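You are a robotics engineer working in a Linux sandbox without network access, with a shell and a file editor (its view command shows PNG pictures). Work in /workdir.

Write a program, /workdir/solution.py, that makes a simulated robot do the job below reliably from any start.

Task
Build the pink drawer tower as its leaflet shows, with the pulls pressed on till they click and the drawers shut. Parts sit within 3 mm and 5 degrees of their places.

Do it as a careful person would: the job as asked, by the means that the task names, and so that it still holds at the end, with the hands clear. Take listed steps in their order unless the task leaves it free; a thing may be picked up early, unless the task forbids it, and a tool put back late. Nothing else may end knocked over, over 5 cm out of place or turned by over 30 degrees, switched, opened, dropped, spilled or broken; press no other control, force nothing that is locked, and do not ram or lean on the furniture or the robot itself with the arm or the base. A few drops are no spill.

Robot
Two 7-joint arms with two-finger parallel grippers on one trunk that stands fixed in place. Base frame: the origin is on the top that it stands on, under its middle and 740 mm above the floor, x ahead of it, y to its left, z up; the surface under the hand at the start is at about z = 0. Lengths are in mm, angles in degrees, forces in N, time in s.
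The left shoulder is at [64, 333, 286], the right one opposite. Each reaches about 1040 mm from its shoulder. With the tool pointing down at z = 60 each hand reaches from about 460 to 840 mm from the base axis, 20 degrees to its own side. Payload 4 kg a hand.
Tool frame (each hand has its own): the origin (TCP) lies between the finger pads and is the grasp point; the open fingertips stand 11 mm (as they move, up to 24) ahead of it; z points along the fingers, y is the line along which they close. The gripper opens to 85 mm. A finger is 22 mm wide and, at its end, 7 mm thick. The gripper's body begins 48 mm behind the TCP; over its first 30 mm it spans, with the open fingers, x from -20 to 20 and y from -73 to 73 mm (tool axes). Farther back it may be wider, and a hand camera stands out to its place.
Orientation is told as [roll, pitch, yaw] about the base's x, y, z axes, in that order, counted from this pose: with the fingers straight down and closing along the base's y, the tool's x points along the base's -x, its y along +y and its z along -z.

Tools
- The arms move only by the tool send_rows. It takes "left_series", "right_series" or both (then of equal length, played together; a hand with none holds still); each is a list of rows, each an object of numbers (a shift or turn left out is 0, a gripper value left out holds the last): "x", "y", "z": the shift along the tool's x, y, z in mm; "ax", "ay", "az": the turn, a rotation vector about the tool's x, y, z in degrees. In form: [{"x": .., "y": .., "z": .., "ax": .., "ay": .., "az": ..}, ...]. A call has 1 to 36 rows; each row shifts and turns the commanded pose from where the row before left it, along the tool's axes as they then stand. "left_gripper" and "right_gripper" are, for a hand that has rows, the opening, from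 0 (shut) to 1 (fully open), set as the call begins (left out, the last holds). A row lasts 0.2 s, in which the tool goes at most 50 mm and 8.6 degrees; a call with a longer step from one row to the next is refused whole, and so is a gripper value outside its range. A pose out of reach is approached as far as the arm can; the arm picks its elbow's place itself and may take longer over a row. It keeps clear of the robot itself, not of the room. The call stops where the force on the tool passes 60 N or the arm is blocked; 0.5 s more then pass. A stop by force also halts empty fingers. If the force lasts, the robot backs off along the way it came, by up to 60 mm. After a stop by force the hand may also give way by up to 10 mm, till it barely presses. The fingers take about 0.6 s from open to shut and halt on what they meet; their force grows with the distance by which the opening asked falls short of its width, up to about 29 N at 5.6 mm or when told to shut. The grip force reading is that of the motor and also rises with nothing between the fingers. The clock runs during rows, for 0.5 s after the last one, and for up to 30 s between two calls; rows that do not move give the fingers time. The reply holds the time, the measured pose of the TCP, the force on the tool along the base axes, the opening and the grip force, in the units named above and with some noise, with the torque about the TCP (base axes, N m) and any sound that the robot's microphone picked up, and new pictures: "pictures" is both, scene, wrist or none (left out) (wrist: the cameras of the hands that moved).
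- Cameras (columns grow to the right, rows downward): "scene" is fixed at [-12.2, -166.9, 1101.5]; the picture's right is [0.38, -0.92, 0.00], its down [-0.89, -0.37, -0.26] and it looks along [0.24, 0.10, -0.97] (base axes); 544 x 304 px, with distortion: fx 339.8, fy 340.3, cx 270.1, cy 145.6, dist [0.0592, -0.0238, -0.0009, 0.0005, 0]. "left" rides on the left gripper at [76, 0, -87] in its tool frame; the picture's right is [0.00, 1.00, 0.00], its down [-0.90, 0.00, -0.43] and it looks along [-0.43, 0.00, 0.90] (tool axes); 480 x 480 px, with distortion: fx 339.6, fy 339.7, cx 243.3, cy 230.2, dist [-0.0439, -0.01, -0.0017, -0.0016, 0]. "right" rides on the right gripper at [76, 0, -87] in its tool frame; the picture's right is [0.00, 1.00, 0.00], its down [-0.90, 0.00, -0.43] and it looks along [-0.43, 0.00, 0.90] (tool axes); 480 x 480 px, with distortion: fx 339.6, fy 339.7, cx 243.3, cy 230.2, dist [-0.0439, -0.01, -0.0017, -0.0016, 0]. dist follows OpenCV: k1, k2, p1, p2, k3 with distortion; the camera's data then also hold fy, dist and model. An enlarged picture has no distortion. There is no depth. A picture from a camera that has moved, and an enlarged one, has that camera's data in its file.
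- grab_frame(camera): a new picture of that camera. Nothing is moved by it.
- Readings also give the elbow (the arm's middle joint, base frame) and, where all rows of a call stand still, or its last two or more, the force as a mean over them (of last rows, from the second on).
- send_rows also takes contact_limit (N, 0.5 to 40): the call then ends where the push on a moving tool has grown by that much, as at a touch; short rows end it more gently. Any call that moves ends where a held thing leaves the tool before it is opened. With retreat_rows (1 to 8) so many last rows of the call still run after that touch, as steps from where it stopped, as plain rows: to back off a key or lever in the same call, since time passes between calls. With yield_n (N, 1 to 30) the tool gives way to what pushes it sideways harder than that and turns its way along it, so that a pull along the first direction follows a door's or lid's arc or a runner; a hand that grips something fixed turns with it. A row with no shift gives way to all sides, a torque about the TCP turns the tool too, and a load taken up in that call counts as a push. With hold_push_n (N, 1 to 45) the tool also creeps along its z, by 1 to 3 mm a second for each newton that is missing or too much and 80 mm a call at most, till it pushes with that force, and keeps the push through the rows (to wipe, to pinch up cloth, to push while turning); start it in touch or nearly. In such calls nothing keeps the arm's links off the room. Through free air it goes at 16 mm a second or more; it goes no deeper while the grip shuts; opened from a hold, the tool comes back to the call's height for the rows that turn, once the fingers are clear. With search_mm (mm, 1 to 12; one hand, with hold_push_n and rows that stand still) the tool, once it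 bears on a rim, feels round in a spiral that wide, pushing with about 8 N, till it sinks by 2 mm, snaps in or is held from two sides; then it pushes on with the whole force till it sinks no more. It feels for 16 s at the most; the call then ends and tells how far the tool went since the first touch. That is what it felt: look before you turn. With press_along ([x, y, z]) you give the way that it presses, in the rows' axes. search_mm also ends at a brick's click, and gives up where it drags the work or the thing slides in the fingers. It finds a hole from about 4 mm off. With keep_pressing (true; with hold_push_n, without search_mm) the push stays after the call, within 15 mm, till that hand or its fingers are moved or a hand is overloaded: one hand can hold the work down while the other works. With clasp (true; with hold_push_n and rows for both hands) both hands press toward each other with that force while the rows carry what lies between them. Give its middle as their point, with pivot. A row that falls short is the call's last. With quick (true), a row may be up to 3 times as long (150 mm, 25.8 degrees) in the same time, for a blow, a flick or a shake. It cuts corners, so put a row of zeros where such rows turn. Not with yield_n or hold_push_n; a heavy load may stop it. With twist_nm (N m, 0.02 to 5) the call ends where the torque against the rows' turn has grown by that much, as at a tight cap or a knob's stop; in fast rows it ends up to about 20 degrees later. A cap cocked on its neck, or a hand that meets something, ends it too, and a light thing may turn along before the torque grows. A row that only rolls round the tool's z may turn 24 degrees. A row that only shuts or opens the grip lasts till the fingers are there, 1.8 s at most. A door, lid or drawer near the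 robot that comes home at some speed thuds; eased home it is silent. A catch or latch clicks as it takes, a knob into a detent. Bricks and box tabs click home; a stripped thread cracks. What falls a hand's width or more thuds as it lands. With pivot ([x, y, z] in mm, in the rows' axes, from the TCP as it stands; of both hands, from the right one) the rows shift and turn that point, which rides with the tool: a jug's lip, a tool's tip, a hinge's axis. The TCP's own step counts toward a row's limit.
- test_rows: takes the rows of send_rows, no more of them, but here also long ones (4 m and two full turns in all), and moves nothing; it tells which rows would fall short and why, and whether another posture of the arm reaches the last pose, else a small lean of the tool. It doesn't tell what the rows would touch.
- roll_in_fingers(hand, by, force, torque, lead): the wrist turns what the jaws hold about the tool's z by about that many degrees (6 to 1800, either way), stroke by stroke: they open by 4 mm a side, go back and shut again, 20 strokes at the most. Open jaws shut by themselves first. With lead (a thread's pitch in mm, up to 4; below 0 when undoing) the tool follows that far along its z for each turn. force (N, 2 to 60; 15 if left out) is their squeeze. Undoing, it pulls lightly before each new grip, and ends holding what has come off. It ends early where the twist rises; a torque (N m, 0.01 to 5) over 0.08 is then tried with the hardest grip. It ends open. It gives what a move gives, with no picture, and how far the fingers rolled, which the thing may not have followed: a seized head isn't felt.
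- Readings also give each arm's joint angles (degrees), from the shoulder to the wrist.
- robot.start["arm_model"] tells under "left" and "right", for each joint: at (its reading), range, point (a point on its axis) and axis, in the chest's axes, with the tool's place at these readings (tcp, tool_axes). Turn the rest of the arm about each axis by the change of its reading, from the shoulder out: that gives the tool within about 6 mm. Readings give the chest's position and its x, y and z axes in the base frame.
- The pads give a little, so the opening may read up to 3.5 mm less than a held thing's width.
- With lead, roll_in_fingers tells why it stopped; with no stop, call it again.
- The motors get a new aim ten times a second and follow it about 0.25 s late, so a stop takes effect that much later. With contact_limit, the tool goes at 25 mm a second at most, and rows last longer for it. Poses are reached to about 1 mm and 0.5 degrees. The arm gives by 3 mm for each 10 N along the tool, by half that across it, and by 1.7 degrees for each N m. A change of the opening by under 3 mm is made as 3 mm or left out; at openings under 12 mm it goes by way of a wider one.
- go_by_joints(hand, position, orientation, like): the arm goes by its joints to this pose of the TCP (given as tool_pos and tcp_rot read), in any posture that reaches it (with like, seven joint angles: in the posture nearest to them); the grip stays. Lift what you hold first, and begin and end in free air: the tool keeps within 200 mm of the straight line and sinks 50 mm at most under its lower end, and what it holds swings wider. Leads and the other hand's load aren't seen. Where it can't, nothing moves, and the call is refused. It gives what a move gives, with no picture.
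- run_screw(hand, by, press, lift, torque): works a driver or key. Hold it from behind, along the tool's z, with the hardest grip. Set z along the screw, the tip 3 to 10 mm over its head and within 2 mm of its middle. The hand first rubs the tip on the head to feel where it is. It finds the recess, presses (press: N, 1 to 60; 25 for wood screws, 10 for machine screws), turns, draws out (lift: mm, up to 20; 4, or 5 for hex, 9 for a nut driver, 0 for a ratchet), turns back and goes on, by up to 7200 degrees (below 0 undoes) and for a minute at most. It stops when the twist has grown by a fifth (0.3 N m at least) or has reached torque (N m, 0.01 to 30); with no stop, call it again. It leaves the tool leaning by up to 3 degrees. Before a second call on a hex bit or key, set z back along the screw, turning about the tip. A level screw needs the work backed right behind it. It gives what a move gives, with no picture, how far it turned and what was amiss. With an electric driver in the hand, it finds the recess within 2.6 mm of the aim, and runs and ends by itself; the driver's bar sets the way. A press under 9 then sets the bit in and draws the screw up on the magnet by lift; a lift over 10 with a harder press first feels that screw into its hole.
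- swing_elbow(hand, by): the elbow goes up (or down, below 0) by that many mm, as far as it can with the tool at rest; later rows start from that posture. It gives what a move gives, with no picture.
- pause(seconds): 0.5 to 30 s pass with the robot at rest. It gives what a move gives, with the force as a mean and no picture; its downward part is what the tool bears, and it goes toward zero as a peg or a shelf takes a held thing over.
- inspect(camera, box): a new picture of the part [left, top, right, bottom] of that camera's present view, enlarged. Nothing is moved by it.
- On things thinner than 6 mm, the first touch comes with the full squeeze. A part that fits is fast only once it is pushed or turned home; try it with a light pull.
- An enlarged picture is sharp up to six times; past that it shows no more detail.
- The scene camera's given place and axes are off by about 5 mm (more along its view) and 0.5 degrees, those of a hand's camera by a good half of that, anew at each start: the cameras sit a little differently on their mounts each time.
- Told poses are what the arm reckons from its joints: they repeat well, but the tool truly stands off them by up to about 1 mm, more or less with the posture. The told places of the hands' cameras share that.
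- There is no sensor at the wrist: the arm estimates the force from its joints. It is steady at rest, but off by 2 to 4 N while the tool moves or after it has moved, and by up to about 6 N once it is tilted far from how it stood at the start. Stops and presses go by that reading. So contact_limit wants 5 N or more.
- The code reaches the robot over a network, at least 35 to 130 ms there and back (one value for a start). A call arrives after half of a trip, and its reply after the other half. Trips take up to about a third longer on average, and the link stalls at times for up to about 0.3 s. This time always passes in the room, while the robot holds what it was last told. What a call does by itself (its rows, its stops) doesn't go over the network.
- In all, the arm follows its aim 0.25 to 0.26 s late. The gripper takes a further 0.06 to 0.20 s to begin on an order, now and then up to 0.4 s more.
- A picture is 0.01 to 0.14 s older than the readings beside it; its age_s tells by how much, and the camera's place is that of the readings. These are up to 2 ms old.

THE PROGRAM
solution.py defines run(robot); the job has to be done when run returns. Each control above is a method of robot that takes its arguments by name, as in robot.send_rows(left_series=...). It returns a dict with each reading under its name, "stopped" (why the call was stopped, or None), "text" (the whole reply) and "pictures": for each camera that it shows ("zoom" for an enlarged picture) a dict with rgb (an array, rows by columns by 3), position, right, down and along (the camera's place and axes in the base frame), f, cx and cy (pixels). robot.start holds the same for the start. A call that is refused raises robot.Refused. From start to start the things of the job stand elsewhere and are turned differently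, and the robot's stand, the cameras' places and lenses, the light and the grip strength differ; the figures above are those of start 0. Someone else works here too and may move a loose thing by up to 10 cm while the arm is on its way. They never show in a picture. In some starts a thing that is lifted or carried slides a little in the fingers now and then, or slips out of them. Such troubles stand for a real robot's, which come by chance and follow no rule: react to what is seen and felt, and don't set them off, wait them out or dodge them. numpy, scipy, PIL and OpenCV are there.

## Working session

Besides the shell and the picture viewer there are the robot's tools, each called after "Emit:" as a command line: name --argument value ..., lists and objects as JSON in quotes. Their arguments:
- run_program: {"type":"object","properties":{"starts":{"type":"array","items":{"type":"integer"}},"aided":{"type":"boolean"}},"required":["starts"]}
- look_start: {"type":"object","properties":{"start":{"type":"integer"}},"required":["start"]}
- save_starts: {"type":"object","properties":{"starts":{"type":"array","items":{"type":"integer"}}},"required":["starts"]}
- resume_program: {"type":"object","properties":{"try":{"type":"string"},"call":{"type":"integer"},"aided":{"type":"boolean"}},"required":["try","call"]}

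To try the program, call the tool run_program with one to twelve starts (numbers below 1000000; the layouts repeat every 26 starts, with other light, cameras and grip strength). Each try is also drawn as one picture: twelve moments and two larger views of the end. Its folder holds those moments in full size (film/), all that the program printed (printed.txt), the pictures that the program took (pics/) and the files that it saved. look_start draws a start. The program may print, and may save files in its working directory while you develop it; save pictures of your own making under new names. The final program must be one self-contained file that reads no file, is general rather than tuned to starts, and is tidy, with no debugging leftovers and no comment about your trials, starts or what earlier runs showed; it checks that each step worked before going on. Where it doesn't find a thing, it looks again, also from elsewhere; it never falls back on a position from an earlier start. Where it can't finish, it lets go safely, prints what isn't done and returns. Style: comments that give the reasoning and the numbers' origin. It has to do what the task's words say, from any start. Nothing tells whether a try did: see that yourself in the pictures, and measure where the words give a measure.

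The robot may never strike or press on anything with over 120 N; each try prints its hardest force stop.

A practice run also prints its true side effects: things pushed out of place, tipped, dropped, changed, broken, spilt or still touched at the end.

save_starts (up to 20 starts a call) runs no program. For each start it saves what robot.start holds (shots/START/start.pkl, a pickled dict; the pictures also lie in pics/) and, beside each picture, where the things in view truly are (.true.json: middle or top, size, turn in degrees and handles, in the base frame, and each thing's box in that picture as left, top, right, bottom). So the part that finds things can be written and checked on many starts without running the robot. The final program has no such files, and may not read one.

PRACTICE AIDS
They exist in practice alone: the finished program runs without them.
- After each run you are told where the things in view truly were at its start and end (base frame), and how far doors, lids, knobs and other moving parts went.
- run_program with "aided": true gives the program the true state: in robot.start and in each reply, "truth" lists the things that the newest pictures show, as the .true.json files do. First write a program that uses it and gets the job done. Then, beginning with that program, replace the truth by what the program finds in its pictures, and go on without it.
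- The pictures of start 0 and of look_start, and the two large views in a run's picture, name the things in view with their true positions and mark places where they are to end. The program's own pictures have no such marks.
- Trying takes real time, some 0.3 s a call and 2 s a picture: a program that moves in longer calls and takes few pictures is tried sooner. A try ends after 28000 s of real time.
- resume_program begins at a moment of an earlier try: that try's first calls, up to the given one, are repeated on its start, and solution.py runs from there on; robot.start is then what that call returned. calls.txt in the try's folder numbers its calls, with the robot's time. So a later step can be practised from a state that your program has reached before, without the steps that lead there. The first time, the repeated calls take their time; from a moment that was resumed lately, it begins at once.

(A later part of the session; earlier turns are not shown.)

```bash
cd /workdir && cat src/40_robot.py
```

```text
# ------------------------------------------------------------------ the robot's own shape


def tool_at(heading, pitch):
    """The tool pointing down, its camera on the side away from `heading`; a pitch leans the camera towards the vertical."""
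    return turn(Z, heading) @ turn(Y, pitch) @ DOWN


def tip_ahead(opening):
    """How far the fingertips stand ahead of the TCP (found by touching the table)."""
    return float(np.interp(opening, [0, 12, 25, 38, 51, 68, 85], [24.2, 24.5, 24.0, 23.0, 20.8, 16.9, 11.0]))


def finger_boxes(opening, steps=((37, 50, 16), (50, 65, 20), (65, 80, 20), (80, 110, 20)), palm=48):
    """Pads, finger backs, their linkage and the palm, in the tool frame. The linkage comes in `steps`:
    from and to how far behind the fingertips, and half its thickness. The palm begins `palm` mm behind the TCP."""
    tip, half = tip_ahead(opening), opening / 2
    knuckle, crank = half + 32, 63 + 0.14 * opening
    boxes = []
    for k in (-1, 1):
        boxes += [[[-11, k * half, tip - 38], [11, k * (half + 7.5), tip]],
                  [[-8, k * (half + 7.5), tip - 38], [8, k * (half + 14), tip - 6]]]
        for z0, z1, wide in steps:
            outer = np.interp(z1, [45, 90], [knuckle, crank])
            inner = np.interp(z1, [42, 85], [half, min(half, 6)])
            boxes.append([[-wide, k * inner, tip - z1], [wide, k * outer, tip - z0]])
    boxes.append([[-20, -40, -78], [20, 40, -palm]])
    return np.sort(np.array(boxes, float), axis=1)


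def finger_blinds(opening):
    """What of the gripper hides things from its own camera, which sees past the slim outer links and the palm's round shoulder."""
    return finger_boxes(opening, ((38, 43, 8), (43, 49, 13), (49, 56, 13), (56, 64, 13), (64, 74, 14), (74, 110, 16)), 57)


# The gripper's round body, the hand camera on its bracket, the wrist and the sensor housing on it.
WRIST_BOXES = np.array([[[-38, -27, -150], [38, 27, -78]], [[-27, -38, -150], [27, 38, -78]],
                        [[30, -17, -130], [98, 17, -78]], [[-46, -46, -350], [46, 46, -150]],
                        [[40, -48, -172], [80, 48, -130]]], float)

# The mast between the arms: its foot, its clamp and its pole, which leans backwards.
MAST_BOXES = np.array([[[-52, -52, 0], [52, 52, 70]], [[-125, -26, 70], [84, 26, 115]],
                       [[-90, -22, 115], [22, 22, 330]], [[-200, -22, 330], [-40, 22, 700]]], float)


class Chain:
    """One arm's joints, to know beforehand what it reaches and where its links go."""

    def __init__(self, model, chest):
        self.at, self.range = np.array(model['at']), np.array(model['range'])
        self.points, self.axes = apply(chest, model['point']), unit(np.array(model['axis']) @ chest[:3, :3].T)
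        home = shift(*model['tcp'])
        home[:3, :3] = np.array(model['tool_axes']).T
        self.home = tidy(chest @ home)
        self.handed = np.sign(self.axes[6] @ self.home[:3, 2])  # the arms' joints count opposite ways
        self.shoulder = np.r_[self.points[0, :2], self.points[1, 2]]

    def forward(self, q):
        """For rows of joint angles: the joints' points and axes, and the tool's pose."""
        R, t = np.tile(np.eye(3), (len(q), 1, 1)), np.zeros((len(q), 3))
        points, axes = [], []
        for point, axis, angle in zip(self.points, self.axes, (q - self.at).T):
            points.append(R @ point + t)
            axes.append(R @ axis)
            R = R @ Rotation.from_rotvec(angle[:, None] * axis, degrees=True).as_matrix()
            t = points[-1] - R @ point
        tool = np.tile(np.eye(4), (len(q), 1, 1))
        tool[:, :3, :3], tool[:, :3, 3] = R @ self.home[:3, :3], R @ self.home[:3, 3] + t
        return np.stack(points, 1), np.stack(axes, 1), tool

    def solve(self, goals):
        """Joint angles with the elbow straight up (joint 3 at 0), and by how many degrees each stays clear of its ends."""
        goals = np.asarray(goals)
        wrist = goals[:, :3, 3] - 310 * goals[:, :3, 2] - self.shoulder
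        q = np.tile([0.0, 30, 0, 90, 0, 60, 0], (len(goals), 1))
        q[:, 0] = np.degrees(np.arctan2(wrist[:, 1], wrist[:, 0])) * np.sign(self.axes[0, 2])
        free = [0, 1, 3, 4, 5]
        for _ in range(24):
            points, axes, tool = self.forward(q)
            ahead = tool[:, None, :3, 2]
            miss = np.c_[goals[:, :3, 3] - tool[:, :3, 3], 300 * (goals[:, :3, 2] - tool[:, :3, 2])]
            J = np.concatenate([np.cross(axes, tool[:, None, :3, 3] - points), 300 * np.cross(axes, ahead)], -1)[:, free]
            step = np.degrees(np.linalg.solve(J @ J.transpose(0, 2, 1) + 50 * np.eye(5), J @ miss[..., None])[..., 0])
            q[:, free] += step * np.minimum(1, 20 / np.maximum(abs(step).max(1, keepdims=True), 1e-9))
            if abs(step).max() < 0.05:
                break
        roll = np.arctan2(dot(np.cross(tool[:, :3, 0], goals[:, :3, 0]), axes[:, 6]), dot(tool[:, :3, 0], goals[:, :3, 0]))
        q[:, 6] = np.degrees(roll)
        return q, np.where(norm(miss) < 3, self.slack(q), -norm(miss))

    def track(self, q, poses):
        """The joint angles at each of the poses, from each row of q on. Rows move the joints as little as can be,
        so the elbow drifts aside as the hand turns."""
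        q, out = np.array(q, float, ndmin=2), []
        for pose in poses:
            for _ in range(2):
                points, axes, tool = self.forward(q)
                miss = np.c_[pose[:3, 3] - tool[:, :3, 3], Rotation.from_matrix(pose[:3, :3] @ tool[:, :3, :3].transpose(0, 2, 1)).as_rotvec()]
                J = np.concatenate([np.cross(axes, tool[:, None, :3, 3] - points), axes], -1).transpose(0, 2, 1)
                q = q + np.degrees(np.linalg.pinv(J) @ miss[..., None])[..., 0]
            out.append(q)
        return np.stack(out, 1)

    def postures(self, pose):
        """Joint angles for one pose with the elbow straight up, and ever farther to either side."""
        out = [self.solve([pose])[0][0]]
        for side in (-1, 1):
            q = out[0]
            for _ in range(3):
                points, axes, tool = (a[0] for a in self.forward(q[None]))
                J = np.c_[np.cross(axes, tool[:3, 3] - points), axes].T
                idle = np.linalg.svd(J)[2][-1]
                q = self.track(q + 16 * side * idle * np.sign(idle[2]), [pose])[0, 0]
                out.append(q)
        return np.array(out)[[0, 1, 4, 2, 5, 3, 6]]

    def slack(self, q):
        """By how many degrees the joints stay clear of their ends."""
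        slack = np.minimum(q - self.range[:, 0], self.range[:, 1] - q)
        slack[:, 3] = np.minimum(slack[:, 3], (q[:, 3] - 12) / 2)  # a stretched elbow has no reach to spare
        slack[:, 5] = np.minimum(slack[:, 5], q[:, 5] - 5)  # and a straight wrist can't turn every way
        return slack.min(1)

    def spine(self, q):
        """Points along the middle of the arm from its foot to its fingers; all of it lies within 55 mm of them."""
        points, _, tool = self.forward(np.atleast_2d(q))
        ends = [points[:, 0] * [1, 1, 0]] + [points[:, k] for k in (1, 3, 5, 6)] + [apply_each(tool, p) for p in ([50, 0, -120], [0, 0, -20])]
        return np.concatenate([a[:, None] + (b - a)[:, None] * np.linspace(0, 1, 8)[:, None] for a, b in zip(ends, ends[1:])], 1)

    def polar(self, pose):
        """Bearing from the shoulder, distance from it and height."""
        x, y = pose[:2, 3] - self.shoulder[:2]
        return np.array([np.degrees(np.arctan2(y, x)), np.hypot(x, y), pose[2, 3]])

    def at_polar(self, pose, bearing, radius, z):
        pose = pose.copy()
        pose[:3, 3] = apply(flat(*self.shoulder[:2], z, bearing), [radius, 0, 0])
        return pose

    def swing(self, a, b, roll):
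        """Poses from a to b round the shoulder; the hand turns the way that the last joint, now at `roll`, allows."""
        q = self.solve([a, b])[0]
        q[0, 6] = roll + wrap(q[0, 6] - roll)
        start, end = self.polar(a), self.polar(b)
        way = np.hypot(np.radians(end[0] - start[0]) * max(start[1], end[1]), norm(end[1:] - start[1:]))
        steps = int(max(way / 30, abs(q[1] - q[0]).max() / 8, (abs(q[1] - q[0]) @ [1, 0, 0, 0, 1, 0, 1] + norm(rotvec(inv(a) @ b))) / 16)) + 1
        shares = np.arange(1, steps) / steps
        tools = self.forward(q[0] + shares[:, None] * (q[1] - q[0]))[2] if steps > 1 else []
        return [self.at_polar(tool, *(start + s * (end - start))) for tool, s in zip(tools, shares)] + [b]


def apply_each(poses, point):
    return poses[:, :3, :3] @ np.asarray(point, float) + poses[:, :3, 3]


# ------------------------------------------------------------------ moving


class Setback(Exception):
    """A step didn't work out, but may at another try."""


def between(a, b, mm, degrees):
    """Poses on the straight way from a to b (b included), with steps no longer than given."""
    rv = rotvec(inv(a) @ b)
    n = int(max(1, np.ceil(norm(b[:3, 3] - a[:3, 3]) / mm), np.ceil(norm(rv) / degrees)))
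    return [shift(*(b[:3, 3] - a[:3, 3]) * k / n) @ a @ turn(rv * k / n) for k in range(1, n + 1)]


class Arm:
    """One arm: its readings, and the pose last commanded, on which rows build."""

    def __init__(self, rig, name):
        self.rig, self.name = rig, name
        start = rig.robot.start
        chest = shift(*start['chest position'])
        chest[:3, :3] = np.array(start['chest axes']).T
        self.chain = Chain(start['arm_model'][name], chest)
        self.aim, self.mount = self.pose, np.eye(4)
        self.held, self.grasp, self.width = None, None, None  # the part in the hand, its pose there and its width
        self.sample = Picture(start['pictures'][name])
        self.told_camera = inv(self.pose) @ self.sample.told

    def reading(self, key):
        return np.array(self.rig.reply[f'{self.name}_{key}'], float)

    @property
    def pose(self):
        T = shift(*self.reading('tool_pos'))
        T[:3, :3] = Rotation.from_euler('xyz', self.reading('tcp_rot'), degrees=True).as_matrix()
        return T @ DOWN

    @property
    def opening(self):
        return float(self.reading('gripper_width'))

    @property
    def joints(self):
        return self.reading('joint angles')

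    @property
    def camera(self):
        """The camera's pose in the tool frame."""
        return self.told_camera @ self.mount

    @property
    def points(self):
        """Points on the hand and on what it holds, in the tool frame; an empty hand gets room to open and shut."""
        if self.held:
            return np.vstack([finger_points(self.width), WRIST_POINTS, apply(self.grasp, self.held.shape.edges[::2, :3])])
        return np.vstack([finger_points(14), finger_points(50), finger_points(85), WRIST_POINTS])

    @property
    def air(self):
        """How far to keep over things on the way; a load may have slid down in the fingers."""
        return 28.0 if self.held else 15.0

    def blinds(self, pose, load=True):
        """What of the hand and its load may stand in a camera's view."""
        fingers = [(pose, finger_blinds(self.width if self.held else self.opening))]
        return fingers + [(pose @ self.grasp, self.held.shape.boxes)] if self.held and load else fingers

    def send(self, poses, opening=None, **options):
        """Plays the poses as rows. Returns why the arm stopped, or None."""
        if opening is not None:
            options[f'{self.name}_gripper'] = float(np.clip(opening / 85, 0, 1))
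        poses = [p for a, b in zip([self.aim] + poses, poses) for p in between(a, b, 48, 8.4)]
        for first in range(0, len(poses), 36):
            rows = []
            for pose in poses[first:first + 36]:
                step = np.round(six_of(inv(self.aim) @ pose), 3)
                rows.append(dict(zip(('x', 'y', 'z', 'ax', 'ay', 'az'), map(float, step))))
                self.aim = tidy(self.aim @ nudge(step))
            stopped = self.rig.call('send_rows', **{f'{self.name}_series': rows}, **options)
            if stopped or 'hold_push_n' in options:
                self.aim = self.pose
            if stopped:
                return stopped
        return None

    def line(self, goal, mm=25.0, **options):
        return self.send(between(self.aim, goal, mm, 7.0), **options)

    def slide(self, by, mm=25.0, **options):
        return self.line(shift(*by) @ self.aim, mm, **options)

    def settle(self, goal, mm=0.35, degrees=0.3):
        """The joints have play, so the aim is shifted till the reading meets the goal."""
        for _ in range(4):
            miss = six_of(inv(self.pose) @ goal)
            if norm(miss[:3]) < mm and norm(miss[3:]) < degrees:
                break
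            self.send([self.aim @ nudge(0.8 * miss)] * 2)

    def fingers(self, opening):
        """The fingers need 0.6 s and may start 0.6 s late; the call itself adds 0.5 s."""
        return self.send([self.aim] * 4, opening)

    def let_go(self):
        part, self.held = self.held, None
        part.pose = self.pose @ self.grasp
        return part

    def snap(self, box=None):
        """A picture of the whole view, or an enlarged one of a box in it."""
        robot = self.rig.robot
        if box is None:
            data = robot.grab_frame(camera=self.name)['pictures'][self.name]
        else:
            data = robot.inspect(camera=self.name, box=[int(v) for v in box])['pictures']['zoom']
        picture = Picture(data, self.mount, self.blinds(self.pose) + [(np.eye(4), self.rig.trunk)])
        picture.arm = self
        return picture

    def foresee(self, pose):
        """What the camera would have in view with the tool at this pose."""
        picture = copy.copy(self.sample)
        picture.told, picture.mount = pose @ self.told_camera, self.mount
        picture.blinds = self.blinds(pose)
        return picture


class Rig:
    """The robot with its last readings."""

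    def __init__(self, robot):
        self.robot, self.reply, self.heard = robot, robot.start, ''
        self.arms = [Arm(self, 'left'), Arm(self, 'right')]
        feet = [[[x - 50, y - 50, 0], [x + 50, y + 50, 350]] for x, y, _ in (arm.chain.shoulder for arm in self.arms)]
        self.trunk = np.r_[feet, MAST_BOXES]

    def call(self, name, **arguments):
        self.reply = getattr(self.robot, name)(**arguments)
        self.heard += str(self.reply.get('heard') or '')
        log_call(self, name, arguments)  # dev
        for arm in self.arms:
            if arm.held and (arm.opening < 0.3 * arm.width or 'left the tool' in str(self.reply['stopped'])):
                arm.aim = arm.pose
                part = arm.let_go()
                part.lost = True
                raise Setback(f'the {part.kind} slipped out of the fingers')
        return self.reply['stopped']

    @property
    def free_arms(self):
        return [arm for arm in self.arms if not arm.held]

    def other(self, arm):
        return self.arms[arm is self.arms[0]]
```

```bash
cd /workdir && cat src/45_find.py src/50_world.py
```

```text
# ------------------------------------------------------------------ finding the parts

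KIT = dict(base=1, wall=6, drawer=3, pull=3, divider=3, shelf=2, top=1, cup=1)


def lying(kind, rotation):
    """The pose of a part that is turned so and touches the table."""
    return shift(z=-apply(rotation, SHAPES[kind].hull)[:, 2].min()) @ rotation


# The ways in which the parts lie about. Walls stand in a rack 8 mm high and dividers in slots 4 mm above the table.
# A pull leans on its stem (30 degrees follow from its sizes) or stands on its flat back.
RESTS = {kind: [np.eye(4)] for kind in SHAPES}
RESTS.update(wall=[shift(z=8)], divider=[shift(z=4)], pull=[lying('pull', turn(X, a)) for a in (30.4, -90)])

# The ways in which a part can be laid on the bare table to be taken anew.
STOPS = {**RESTS, 'wall': [np.eye(4)], 'divider': [np.eye(4)]}

# All ways in which a part may lie after a fall.
FALLS = dict(wall=[(Z, 0), (Y, 90), (Y, -90)], divider=[(Z, 0), (X, 90), (X, -90)],
             pull=[(X, 180), (Y, 90), (Y, -90), (X, 90)], cup=[(X, 90), (X, 180)])
ALL_RESTS = {kind: RESTS[kind] + [lying(kind, turn(*way)) for way in FALLS.get(kind, [])] for kind in SHAPES}


class Part:
    def __init__(self, kind, pose):
        self.kind, self.shape, self.pose = kind, SHAPES[kind], pose
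        self.seat, self.lost = None, False  # where it is built in; whether its pose is only a guess

    @property
    def members(self):
        return [(self.shape, np.eye(4))]

    @property
    def solid(self):
        return self.pose, self.shape.boxes

    @property
    def middle(self):
        return apply(self.pose, self.shape.middle)

    @property
    def top(self):
        return apply(self.pose, self.shape.hull)[:, 2].max()

    @property
    def bottom(self):
        return apply(self.pose, self.shape.hull)[:, 2].min()

    def overlaps(self, other):
        """Whether the two fill the same space, as two readings of one thing do."""
        return any(np.mean(box_distance(apply(inv(b.pose) @ a.pose, a.shape.edges[::3, :3]), b.shape.bounds[None]) < -0.5) > 0.1
                   for a, b in ((self, other), (other, self))) or norm(self.middle - other.middle) < 10


def as_it_lies(part):
    """The part's pose, turned as it is, with its middle over the origin and touching the table."""
    return shift(*-part.middle[:2], -part.bottom) @ part.pose


def members_of(parts, pose):
    """Parts that move as one, with their places in the frame `pose`."""
    return [(part.shape, inv(pose) @ part.pose) for part in parts]


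def steepness(picture, points):
    """The cosine of the angle between the view and the vertical."""
    return unit(picture.pose[:3, 3] - points)[..., 2]


def best_views(pictures, part, count):
    """The pictures that show the part most fully and most steeply."""
    points = apply(part.pose, part.shape.edges[::5, :3])
    worth = np.array([p.shows(points)[1].mean() ** 3 * steepness(p, part.middle) ** 2 for p in pictures])
    return [pictures[k] for k in np.argsort(-worth)[:count] if worth[k] > 0.2]


def plan_view(pictures, colour, level, corner, cells, cell):
    """A map of a colour at some height, rows along y; the steeper a view, the more it counts."""
    total, weight = np.zeros((2, cells[1], cells[0]), np.float32)
    for picture in pictures:
        uv, shown = picture.ground(level, corner, cells, cell)
        total += shown * cv2.remap(picture.colour(colour), uv, None, cv2.INTER_LINEAR)
        weight += shown
    return total / np.maximum(weight, 1e-3)


def stencil(kind, pose, cell):
    """The part seen from above, counting for it, in a border of 6 mm that counts against it."""
    shape = SHAPES[kind]
    half = int(norm(apply(pose, shape.edges[:, :3])[:, :2]).max() / cell) + 5
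    mask = np.zeros((2 * half + 1,) * 2, np.uint8)
    for box in apply(pose, corners(shape.boxes)):
        fill(mask, box[:, :2] / cell + half, 1)
    border = cv2.dilate(mask, disc(6 / cell)) - mask
    return np.float32(mask / mask.sum() - border / border.sum())


def hunches(kind, rest, pictures, low, high, cell=2.0):
    """Poses between the corners low and high at which the kind's colour has its outline, the likeliest first."""
    shape = SHAPES[kind]
    level = np.percentile(apply(rest, shape.edges[:, :3])[:, 2], 60)
    view = plan_view(pictures, shape.colour, level, low, np.int32((high - low) / cell), cell)
    yaws = np.arange(0, 180, 6) if shape.radius > 35 else [0]
    best, which = np.full(view.shape, -1, np.float32), np.zeros(view.shape)
    for yaw in yaws:
        score = cv2.filter2D(view, -1, stencil(kind, turn(Z, yaw) @ rest, cell), borderType=cv2.BORDER_CONSTANT)
        which[score > best], best = yaw, np.maximum(best, score)
    rows, cols = np.nonzero((best > 0.22) & (best >= ndimage.maximum_filter(best, int(40 / cell))))
    return [flat(low[0] + cell * c, low[1] + cell * r, 0, which[r, c]) @ rest
            for r, c in sorted(zip(rows, cols), key=lambda rc: -best[rc])[:KIT[kind] + 4]]


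def settled(part, floor=0.0):
    """The pose of the part in the nearest way of resting on the table or on a `floor` over it, unless it leans on something."""
    pose, middle = part.pose, part.shape.middle
    if part.kind == 'cup' and abs(pose[2, 2]) < 0.98:  # a cup may be rolled at will, so its x is made level
        pose = pose @ turn(Z, np.degrees(np.arctan2(-pose[2, 0], pose[2, 1])))
    rests = [shift(z=z) @ rest for rest in ALL_RESTS[part.kind] for z in (0, floor)]
    for rest in sorted(rests, key=lambda r: abs(apply(r, middle)[2] - part.middle[2])):
        if rest[2, :3] @ pose[2, :3] > np.cos(np.radians(6)) and abs(apply(rest, middle)[2] - part.middle[2]) < 4:
            level = turn(Z, yaw_of(pose @ inv(rest))) @ rest
            return shift(*(part.middle - apply(level, middle))[:2]) @ level
    return shift(z=-part.bottom * (part.bottom < 3)) @ pose


def fit_resting(part, pictures, others=(), reach=6.0, angle=4.0, play=(0.05, 0.05), count=1):
    """Fits a part that has kept its way of lying, but for the `play` in its height and its tilt."""
    step, prior = max(1.5, reach / 8), settled(part)
    spans = {0: (reach, step), 1: (reach, step)}
    if play[0] > 2:
        spans[2] = (2 * play[0], play[0] / 2)
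    if part.kind != 'cup' or abs(prior[2, 2]) < 0.98:
        spans[5] = (angle, max(70 / part.shape.radius, angle / 12))
    axes = shift(*apply(prior, part.shape.middle))
    return best_fit(part.members, prior, pictures, (20, 20, play[0], play[1], play[1], 20), others, axes, spans, count)


def merit(fit):
    return fit.merit


def turnings(part):
    """The part's pose turned in all ways that look alike from above."""
    upright = part.pose[2, 2] > 0.98 and part.kind != 'pull'
    pivot, ends = (part.pose[:3, 3], [0]) if upright else (part.middle, [0, 180])
    yaws = dict(wall=ends, divider=ends, cup=ends, pull=range(0, 360, 45)).get(part.kind, range(0, 360, 90))
    return [Part(part.kind, shift(*pivot) @ turn(Z, yaw) @ shift(*-pivot) @ part.pose) for yaw in yaws]


def confirm(part, pictures, doubt):
    """Moves a hunch onto the part and gives the merit of that; 0 if the pictures don't bear it out."""
    views, angle = best_views(pictures, part, 3), 24 if part.kind == 'pull' else 4
    if not views:
        return 0
    fits = [max((fit_resting(p, views[:1], reach=6 + part.shape.radius / 8, angle=angle) for p in turnings(part)), key=merit)]
    if fits[0].match < 0.33:
        return 0
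    part.pose = fits[0].pose
    # The cameras' mounts may be off, so each picture gets a fit of its own. A print on a leaflet
    # stands higher than the table, so that the views disagree on its place.
    fits += [fit_resting(part, [view], reach=doubt) for view in views[1:]]
    agree = [norm(apply(f.pose, part.shape.middle) - part.middle) < doubt + 2 for f in fits]
    part.match = np.mean(np.multiply(agree, [f.match for f in fits]))
    return np.mean(np.multiply(agree, [merit(f) for f in fits])) if part.match > 0.3 else 0


def search(kinds, pictures, known, doubt=6.0, rests=RESTS):
    """Parts of these kinds that the pictures show besides the known ones, no more than the kit has."""
    spots = np.array([p.on_level(p.size * [0.5, 0.35], 0)[:2] for p in pictures])
    low, high = np.maximum(spots.min(0) - 220, [-40, -1000]), spots.max(0) + 220
    guesses = [Part(kind, pose) for kind in kinds for rest in rests[kind] for pose in hunches(kind, rest, pictures, low, high)]
    guesses = [(confirm(part, pictures, doubt), part) for part in guesses if not any(map(part.overlaps, known))]
    found = []
    for worth, part in sorted(guesses, key=lambda g: -g[0]):
        if worth > 0 and sum(p.kind == part.kind for p in known + found) < KIT[part.kind] and not any(map(part.overlaps, known + found)):
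            found.append(part)
    return found


COMPASS = np.float32(circle(0, 0, 1, 24))


def girth(pixels):
    """The middle of a patch's convex outline, and how far the outline reaches from there in each direction."""
    reach = (np.float32(pixels) @ COMPASS.T).max(-2)
    middle = reach @ COMPASS * 2 / len(COMPASS)
    return middle, reach - middle @ COMPASS.T


def patch(picture, part, known, doubt):
    """The pixels of the patch of the part's colour that is largest and nearest to where it should be, give or take `doubt` mm."""
    mask = np.uint8(picture.colour(part.shape.colour) * picture.open_view() > 0.3)
    for other in (p for p in known if p.shape.colour == part.shape.colour and norm(p.middle - part.middle) < 150 + 2 * doubt):
        for box in apply(other.pose, corners(other.shape.boxes + [[-1], [1]])):
            fill(mask, picture.project(box), 0)
    mask = cv2.morphologyEx(cv2.morphologyEx(mask, cv2.MORPH_OPEN, disc(1)), cv2.MORPH_CLOSE, disc(3))
    count, labels, stats, middles = cv2.connectedComponentsWithStats(mask)
    scale, radius = picture.f[0] / norm(part.middle - picture.pose[:3, 3]), part.shape.radius
    areas, gaps = stats[1:, cv2.CC_STAT_AREA] / (scale * radius) ** 2, norm(middles[1:] - picture.project(part.middle)) / scale
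    worth = areas * (areas < 3.5) / (1 + (gaps / (radius + doubt)) ** 4)
    return np.argwhere(labels == 1 + worth.argmax())[:, ::-1] if count > 1 and worth.max() > 0.02 else None


def attitudes(part, pictures, known, doubt, count=8):
    """Poses, turned any way at all, in which the part has the outlines that the pictures show of it."""
    seen = [(picture, *girth(pixels)) for picture in pictures for pixels in [patch(picture, part, known, doubt)] if pixels is not None]
    if not seen:
        return []
    # The point nearest to all lines of sight; where they leave its height open, it keeps the one it had.
    across = [(np.eye(3) - np.outer(*[picture.ray(middle)] * 2), picture.pose[:3, 3]) for picture, middle, _ in seen]
    across.append((0.003 * np.outer(Z, Z), part.middle))
    point = np.linalg.solve(sum(A for A, _ in across), sum(A @ eye for A, eye in across))
    heart, dice = part.shape.hull.mean(0), np.random.default_rng(0)
    hull = np.unique(part.shape.hull, axis=0) - heart

    def misfit(turns):
        cloud = point + hull @ turns.as_matrix().transpose(0, 2, 1)
        return sum(np.mean((girth(picture.project(cloud))[1] - reach) ** 2, axis=1) for picture, _, reach in seen)

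    turns, poses = Rotation.from_quat(dice.normal(size=(4000, 4))), []
    turns = turns[np.argsort(misfit(turns))]
    while len(poses) < count:
        best = turns[0]
        turns = turns[(turns * best.inv()).magnitude() > np.radians(30)]
        for degrees in (8, 4, 2):
            near = Rotation.from_rotvec(np.r_[[[0, 0, 0]], degrees * dice.normal(size=(80, 3))], degrees=True) * best
            best = near[misfit(near).argmin()]
        poses.append(shift(*point) @ turn(best.as_rotvec(degrees=True)) @ shift(*-heart))
    return poses


def fit_any(part, pictures, known, doubt=0.0):
    """The best fit to a part that may lie any way, or None. Seen from above, a part turned over looks much the same,
    so the right way up is favoured a little."""
    others, reach = [p.solid for p in known], 2 + part.shape.radius / 15
    fits = [best_fit(part.members, pose, pictures, (5, 5, 5, 10, 10, 10), others, shift(*apply(pose, part.shape.middle)),
                     {k: (reach, reach / 3) for k in range(3)}) for pose in attitudes(part, pictures, known, doubt)]
    return max((f for f in fits if Part(part.kind, f.pose).bottom > -8), key=lambda f: f.merit * (1 + 0.1 * f.pose[2, 2]), default=None)


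def find_board(dividers, pictures):
    """The board has the table's colour, so it is looked for by its edges, round the dividers that stand in it."""
    middle = np.mean([d.pose[:3, 3] for d in dividers], axis=0)
    boards = [Part('board', flat(*middle[:2], 0, yaw_of(dividers[0].pose) + yaw)) for yaw in (0, 180)]
    fits = [fit_resting(board, best_views(pictures, board, 3), [d.solid for d in dividers]) for board in boards]
    return Part('board', max(fits, key=merit).pose)


# ------------------------------------------------------------------ what stands where
# The hands come and go from above, so a map of heights tells all that they may meet.


class Relief:
    """How high things that are no parts may stand on each spot: the leaflets, the other kit, the room's walls.
    Wherever a picture saw the table or a part, its line of sight is free; what no line has passed counts as taken."""

    CORNER, CELLS, CELL, UNSEEN = np.array([-200.0, -1100.0]), (240, 440), 5.0, 2000.0
    LEVELS = (300, 245, 200, 165, 135, 110, 90, 72, 56, 42, 30, 20, 11, 0)

    def __init__(self, rig):
        self.heights = np.full(self.CELLS[::-1], self.UNSEEN, np.float32)
        self.measured = self.distances = None
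        # The robot hides the table on its own side, where nothing else stands.
        y = [arm.chain.shoulder[1] for arm in rig.arms]
        self.clear(np.array([[x, side] for x in (-200, 120) for side in (min(y) - 100, max(y) + 100)]), 0)

    def clear(self, outline, height):
        limit = np.full_like(self.heights, self.UNSEEN)
        fill(limit, (outline - self.CORNER) / self.CELL, height)
        self.heights = np.minimum(self.heights, limit)

    def carve(self, picture, parts, doubt=1):
        """`doubt` is by how many pixels the camera's place may be off."""
        def solid(colour):
            return cv2.morphologyEx(np.uint8(picture.colour(colour) > 0.5), cv2.MORPH_CLOSE, disc(1))

        def covers(part, margin):
            mask, box = np.zeros(picture.rgb.shape[:2], np.uint8), part.shape.bounds + np.outer([-1, 1], [margin, margin, 0])
            local = apply(inv(picture.pose) @ part.pose, corners(box[None])[0])
            if local[:, 2].min() > 10:
                fill(mask, picture.pixel(local), 1)
            return mask

        # The height at which each pixel's line of sight ends.
        ends = np.where(cv2.morphologyEx(solid('table'), cv2.MORPH_OPEN, disc(3)), 0, self.UNSEEN).astype(np.float32)
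        for part in parts:
            layers = [(cv2.dilate(solid(part.shape.colour), disc(4)) & covers(part, 4), part.top - 2)]
            if part.kind in ('wall', 'divider'):  # their wooden racks are 12 mm high at most
                layers.append((cv2.dilate(solid('board'), disc(2)) & covers(part, 70 if part.kind == 'divider' else 25), 10))
            for mask, height in layers:
                ends = np.where(mask, np.minimum(ends, height), ends).astype(np.float32)
        ends = cv2.dilate(ends, disc(doubt))
        for level in self.LEVELS:
            uv, weight = picture.ground(level, self.CORNER, self.CELLS, self.CELL)
            free = (weight > 0.005) & (cv2.remap(ends, uv, None, cv2.INTER_NEAREST) <= level)
            self.heights[free] = np.minimum(self.heights[free], level)
        # What is less than 100 mm wide is no wall of the room, and nothing on the table is taller than a leaflet.
        wide = cv2.morphologyEx(np.uint8(self.heights == self.UNSEEN), cv2.MORPH_OPEN, disc(50 / self.CELL))
        self.heights = np.where(wide, self.heights, np.minimum(self.heights, self.LEVELS[0]))

    def from_walls(self, points):
        """How far points are from the room's walls, the leaflets and what has not been seen."""
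        if self.measured is not self.heights:
            self.measured = self.heights
            self.distances = self.CELL * cv2.distanceTransform(np.uint8(self.heights < self.UNSEEN), cv2.DIST_L2, cv2.DIST_MASK_PRECISE)
        return sample(self.distances, (points[..., :2] - self.CORNER) / self.CELL)

    def near_table(self, point):
        """Whether any table has been seen within 60 mm of the point."""
        col, row = np.int32((point[:2] - self.CORNER) / self.CELL)
        return self.heights[row - 12:row + 13, col - 12:col + 13].min() == 0

    def clear_under(self, part):
        box = part.shape.bounds + np.outer([-1, 1], [4, 4, 0])
        self.clear(apply(part.pose, corners(box[None])[0])[:, :2], 0)


class Terrain:
    """The heights of everything in a square, and how far points stand above them."""

    def __init__(self, solids, centre, half, cell, relief=None):
        self.corner, self.cell, self.maps = np.asarray(centre[:2], float) - half, cell, {}
        self.heights = np.zeros((int(2 * half / cell),) * 2, np.float32)
        boxes = [box for pose, boxes in solids for box in apply(pose, corners(boxes))]
        for box in sorted(boxes, key=lambda b: b[:, 2].max()):
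            fill(self.heights, (box[:, :2] - self.corner) / cell, box[:, 2].max())
        if relief:
            to_relief = np.c_[np.eye(2) * cell, self.corner - relief.CORNER] / relief.CELL
            rest = cv2.warpAffine(cv2.morphologyEx(relief.heights, cv2.MORPH_CLOSE, np.ones((2, 2))), to_relief, self.heights.shape,
                                  flags=cv2.INTER_NEAREST | cv2.WARP_INVERSE_MAP, borderValue=relief.UNSEEN)
            self.heights = np.maximum(self.heights, rest)

    def headroom(self, poses, points, margin):
        """For each pose: how far its points stay above all that lies within `margin` of them sideways."""
        if margin not in self.maps:
            self.maps[margin] = cv2.dilate(self.heights, disc(margin / self.cell))
        poses = np.float32(poses).reshape(-1, 4, 4)
        x, y, z = np.moveaxis(poses[:, :3, :3] @ np.float32(points.T) + poses[:, :3, 3:], 1, 0)
        col, row = (np.clip(np.int32((v - np.float32(c)) / np.float32(self.cell) + 0.5), 0, len(self.heights) - 1)
                    for v, c in zip((x, y), self.corner))
        return (z - self.maps[margin][row, col]).min(1)


class World:
    """The parts, loose or built in, and all else that the hands must keep off."""

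    def __init__(self, rig):
        self.rig, self.relief = rig, Relief(rig)
        self.parts, self.tower = [], []

    @property
    def loose(self):
        held = [arm.held for arm in self.rig.arms]
        return [p for p in self.parts if p not in self.tower and p not in held and not p.lost]

    def riders(self, part):
        """A part with all that is built into it."""
        return [part] + [rider for p in self.parts if p.seat and p.seat.host is part for rider in self.riders(p)]

    def move(self, part, pose):
        motion = pose @ inv(part.pose)
        for rider in self.riders(part):
            rider.pose = tidy(motion @ rider.pose)

    def known(self, skip=()):
        return [p for p in self.loose + self.tower if p not in skip]

    def solids(self, skip=()):
        return [p.solid for p in self.known(skip)]

    def elbow_room(self, arm, q):
        """The air between the arm and the room's walls; it is 65 mm thick up to the elbow and 50 mm at the wrist."""
        return (self.relief.from_walls(arm.chain.spine(q)[:, 8:32]) - np.interp(np.arange(24), [9, 15], [65, 50])).min(1)

    def reach(self, arm, poses):
        """Joint angles for the poses, and their slack; 2 mm of elbow room beyond the first 10 count as one degree."""
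        q, slack = arm.chain.solve(poses)
        return q, np.minimum(slack, (self.elbow_room(arm, q) - 10) / 2)

    def free_spots(self, part):
        """Bare spots of the table on which to lay a part down: roomy, off the tower and within easy reach of both arms."""
        terrain = self.terrain(skip=[part])
        room = terrain.cell * cv2.distanceTransform(np.uint8(terrain.heights < 12), cv2.DIST_L2, 5) - part.shape.radius
        bare = terrain.cell * cv2.distanceTransform(np.uint8(terrain.heights == 0), cv2.DIST_L2, 5) > part.shape.radius
        rows, cols = np.nonzero(bare & (room > 12))
        spots = np.c_[cols, rows] * terrain.cell + terrain.corner
        stretch = [abs(norm(spots - arm.chain.shoulder[:2]) - 470) for arm in self.rig.arms]
        worth = np.minimum(room[rows, cols], 70) - np.maximum(np.max(stretch, 0) - 150, 0) / 8 - np.min(stretch, 0) / 20
        fit = (spots[:, 0] > 170) & (norm(spots - self.tower[0].pose[:2, 3]) > 120 + part.shape.radius)
        while fit.any():
            best = spots[fit][worth[fit].argmax()]
            yield best
            fit &= norm(spots - best) > 120

    def terrain(self, centre=(400, 0), half=900.0, cell=4.0, skip=()):
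        return Terrain(self.solids(skip) + [(np.eye(4), self.rig.trunk)], centre, half, cell, self.relief)

    def floor(self, part):
        """The height of what lies under a part's middle."""
        return float(self.terrain(part.middle, 3.0, 1.0, [part]).heights.max())
```

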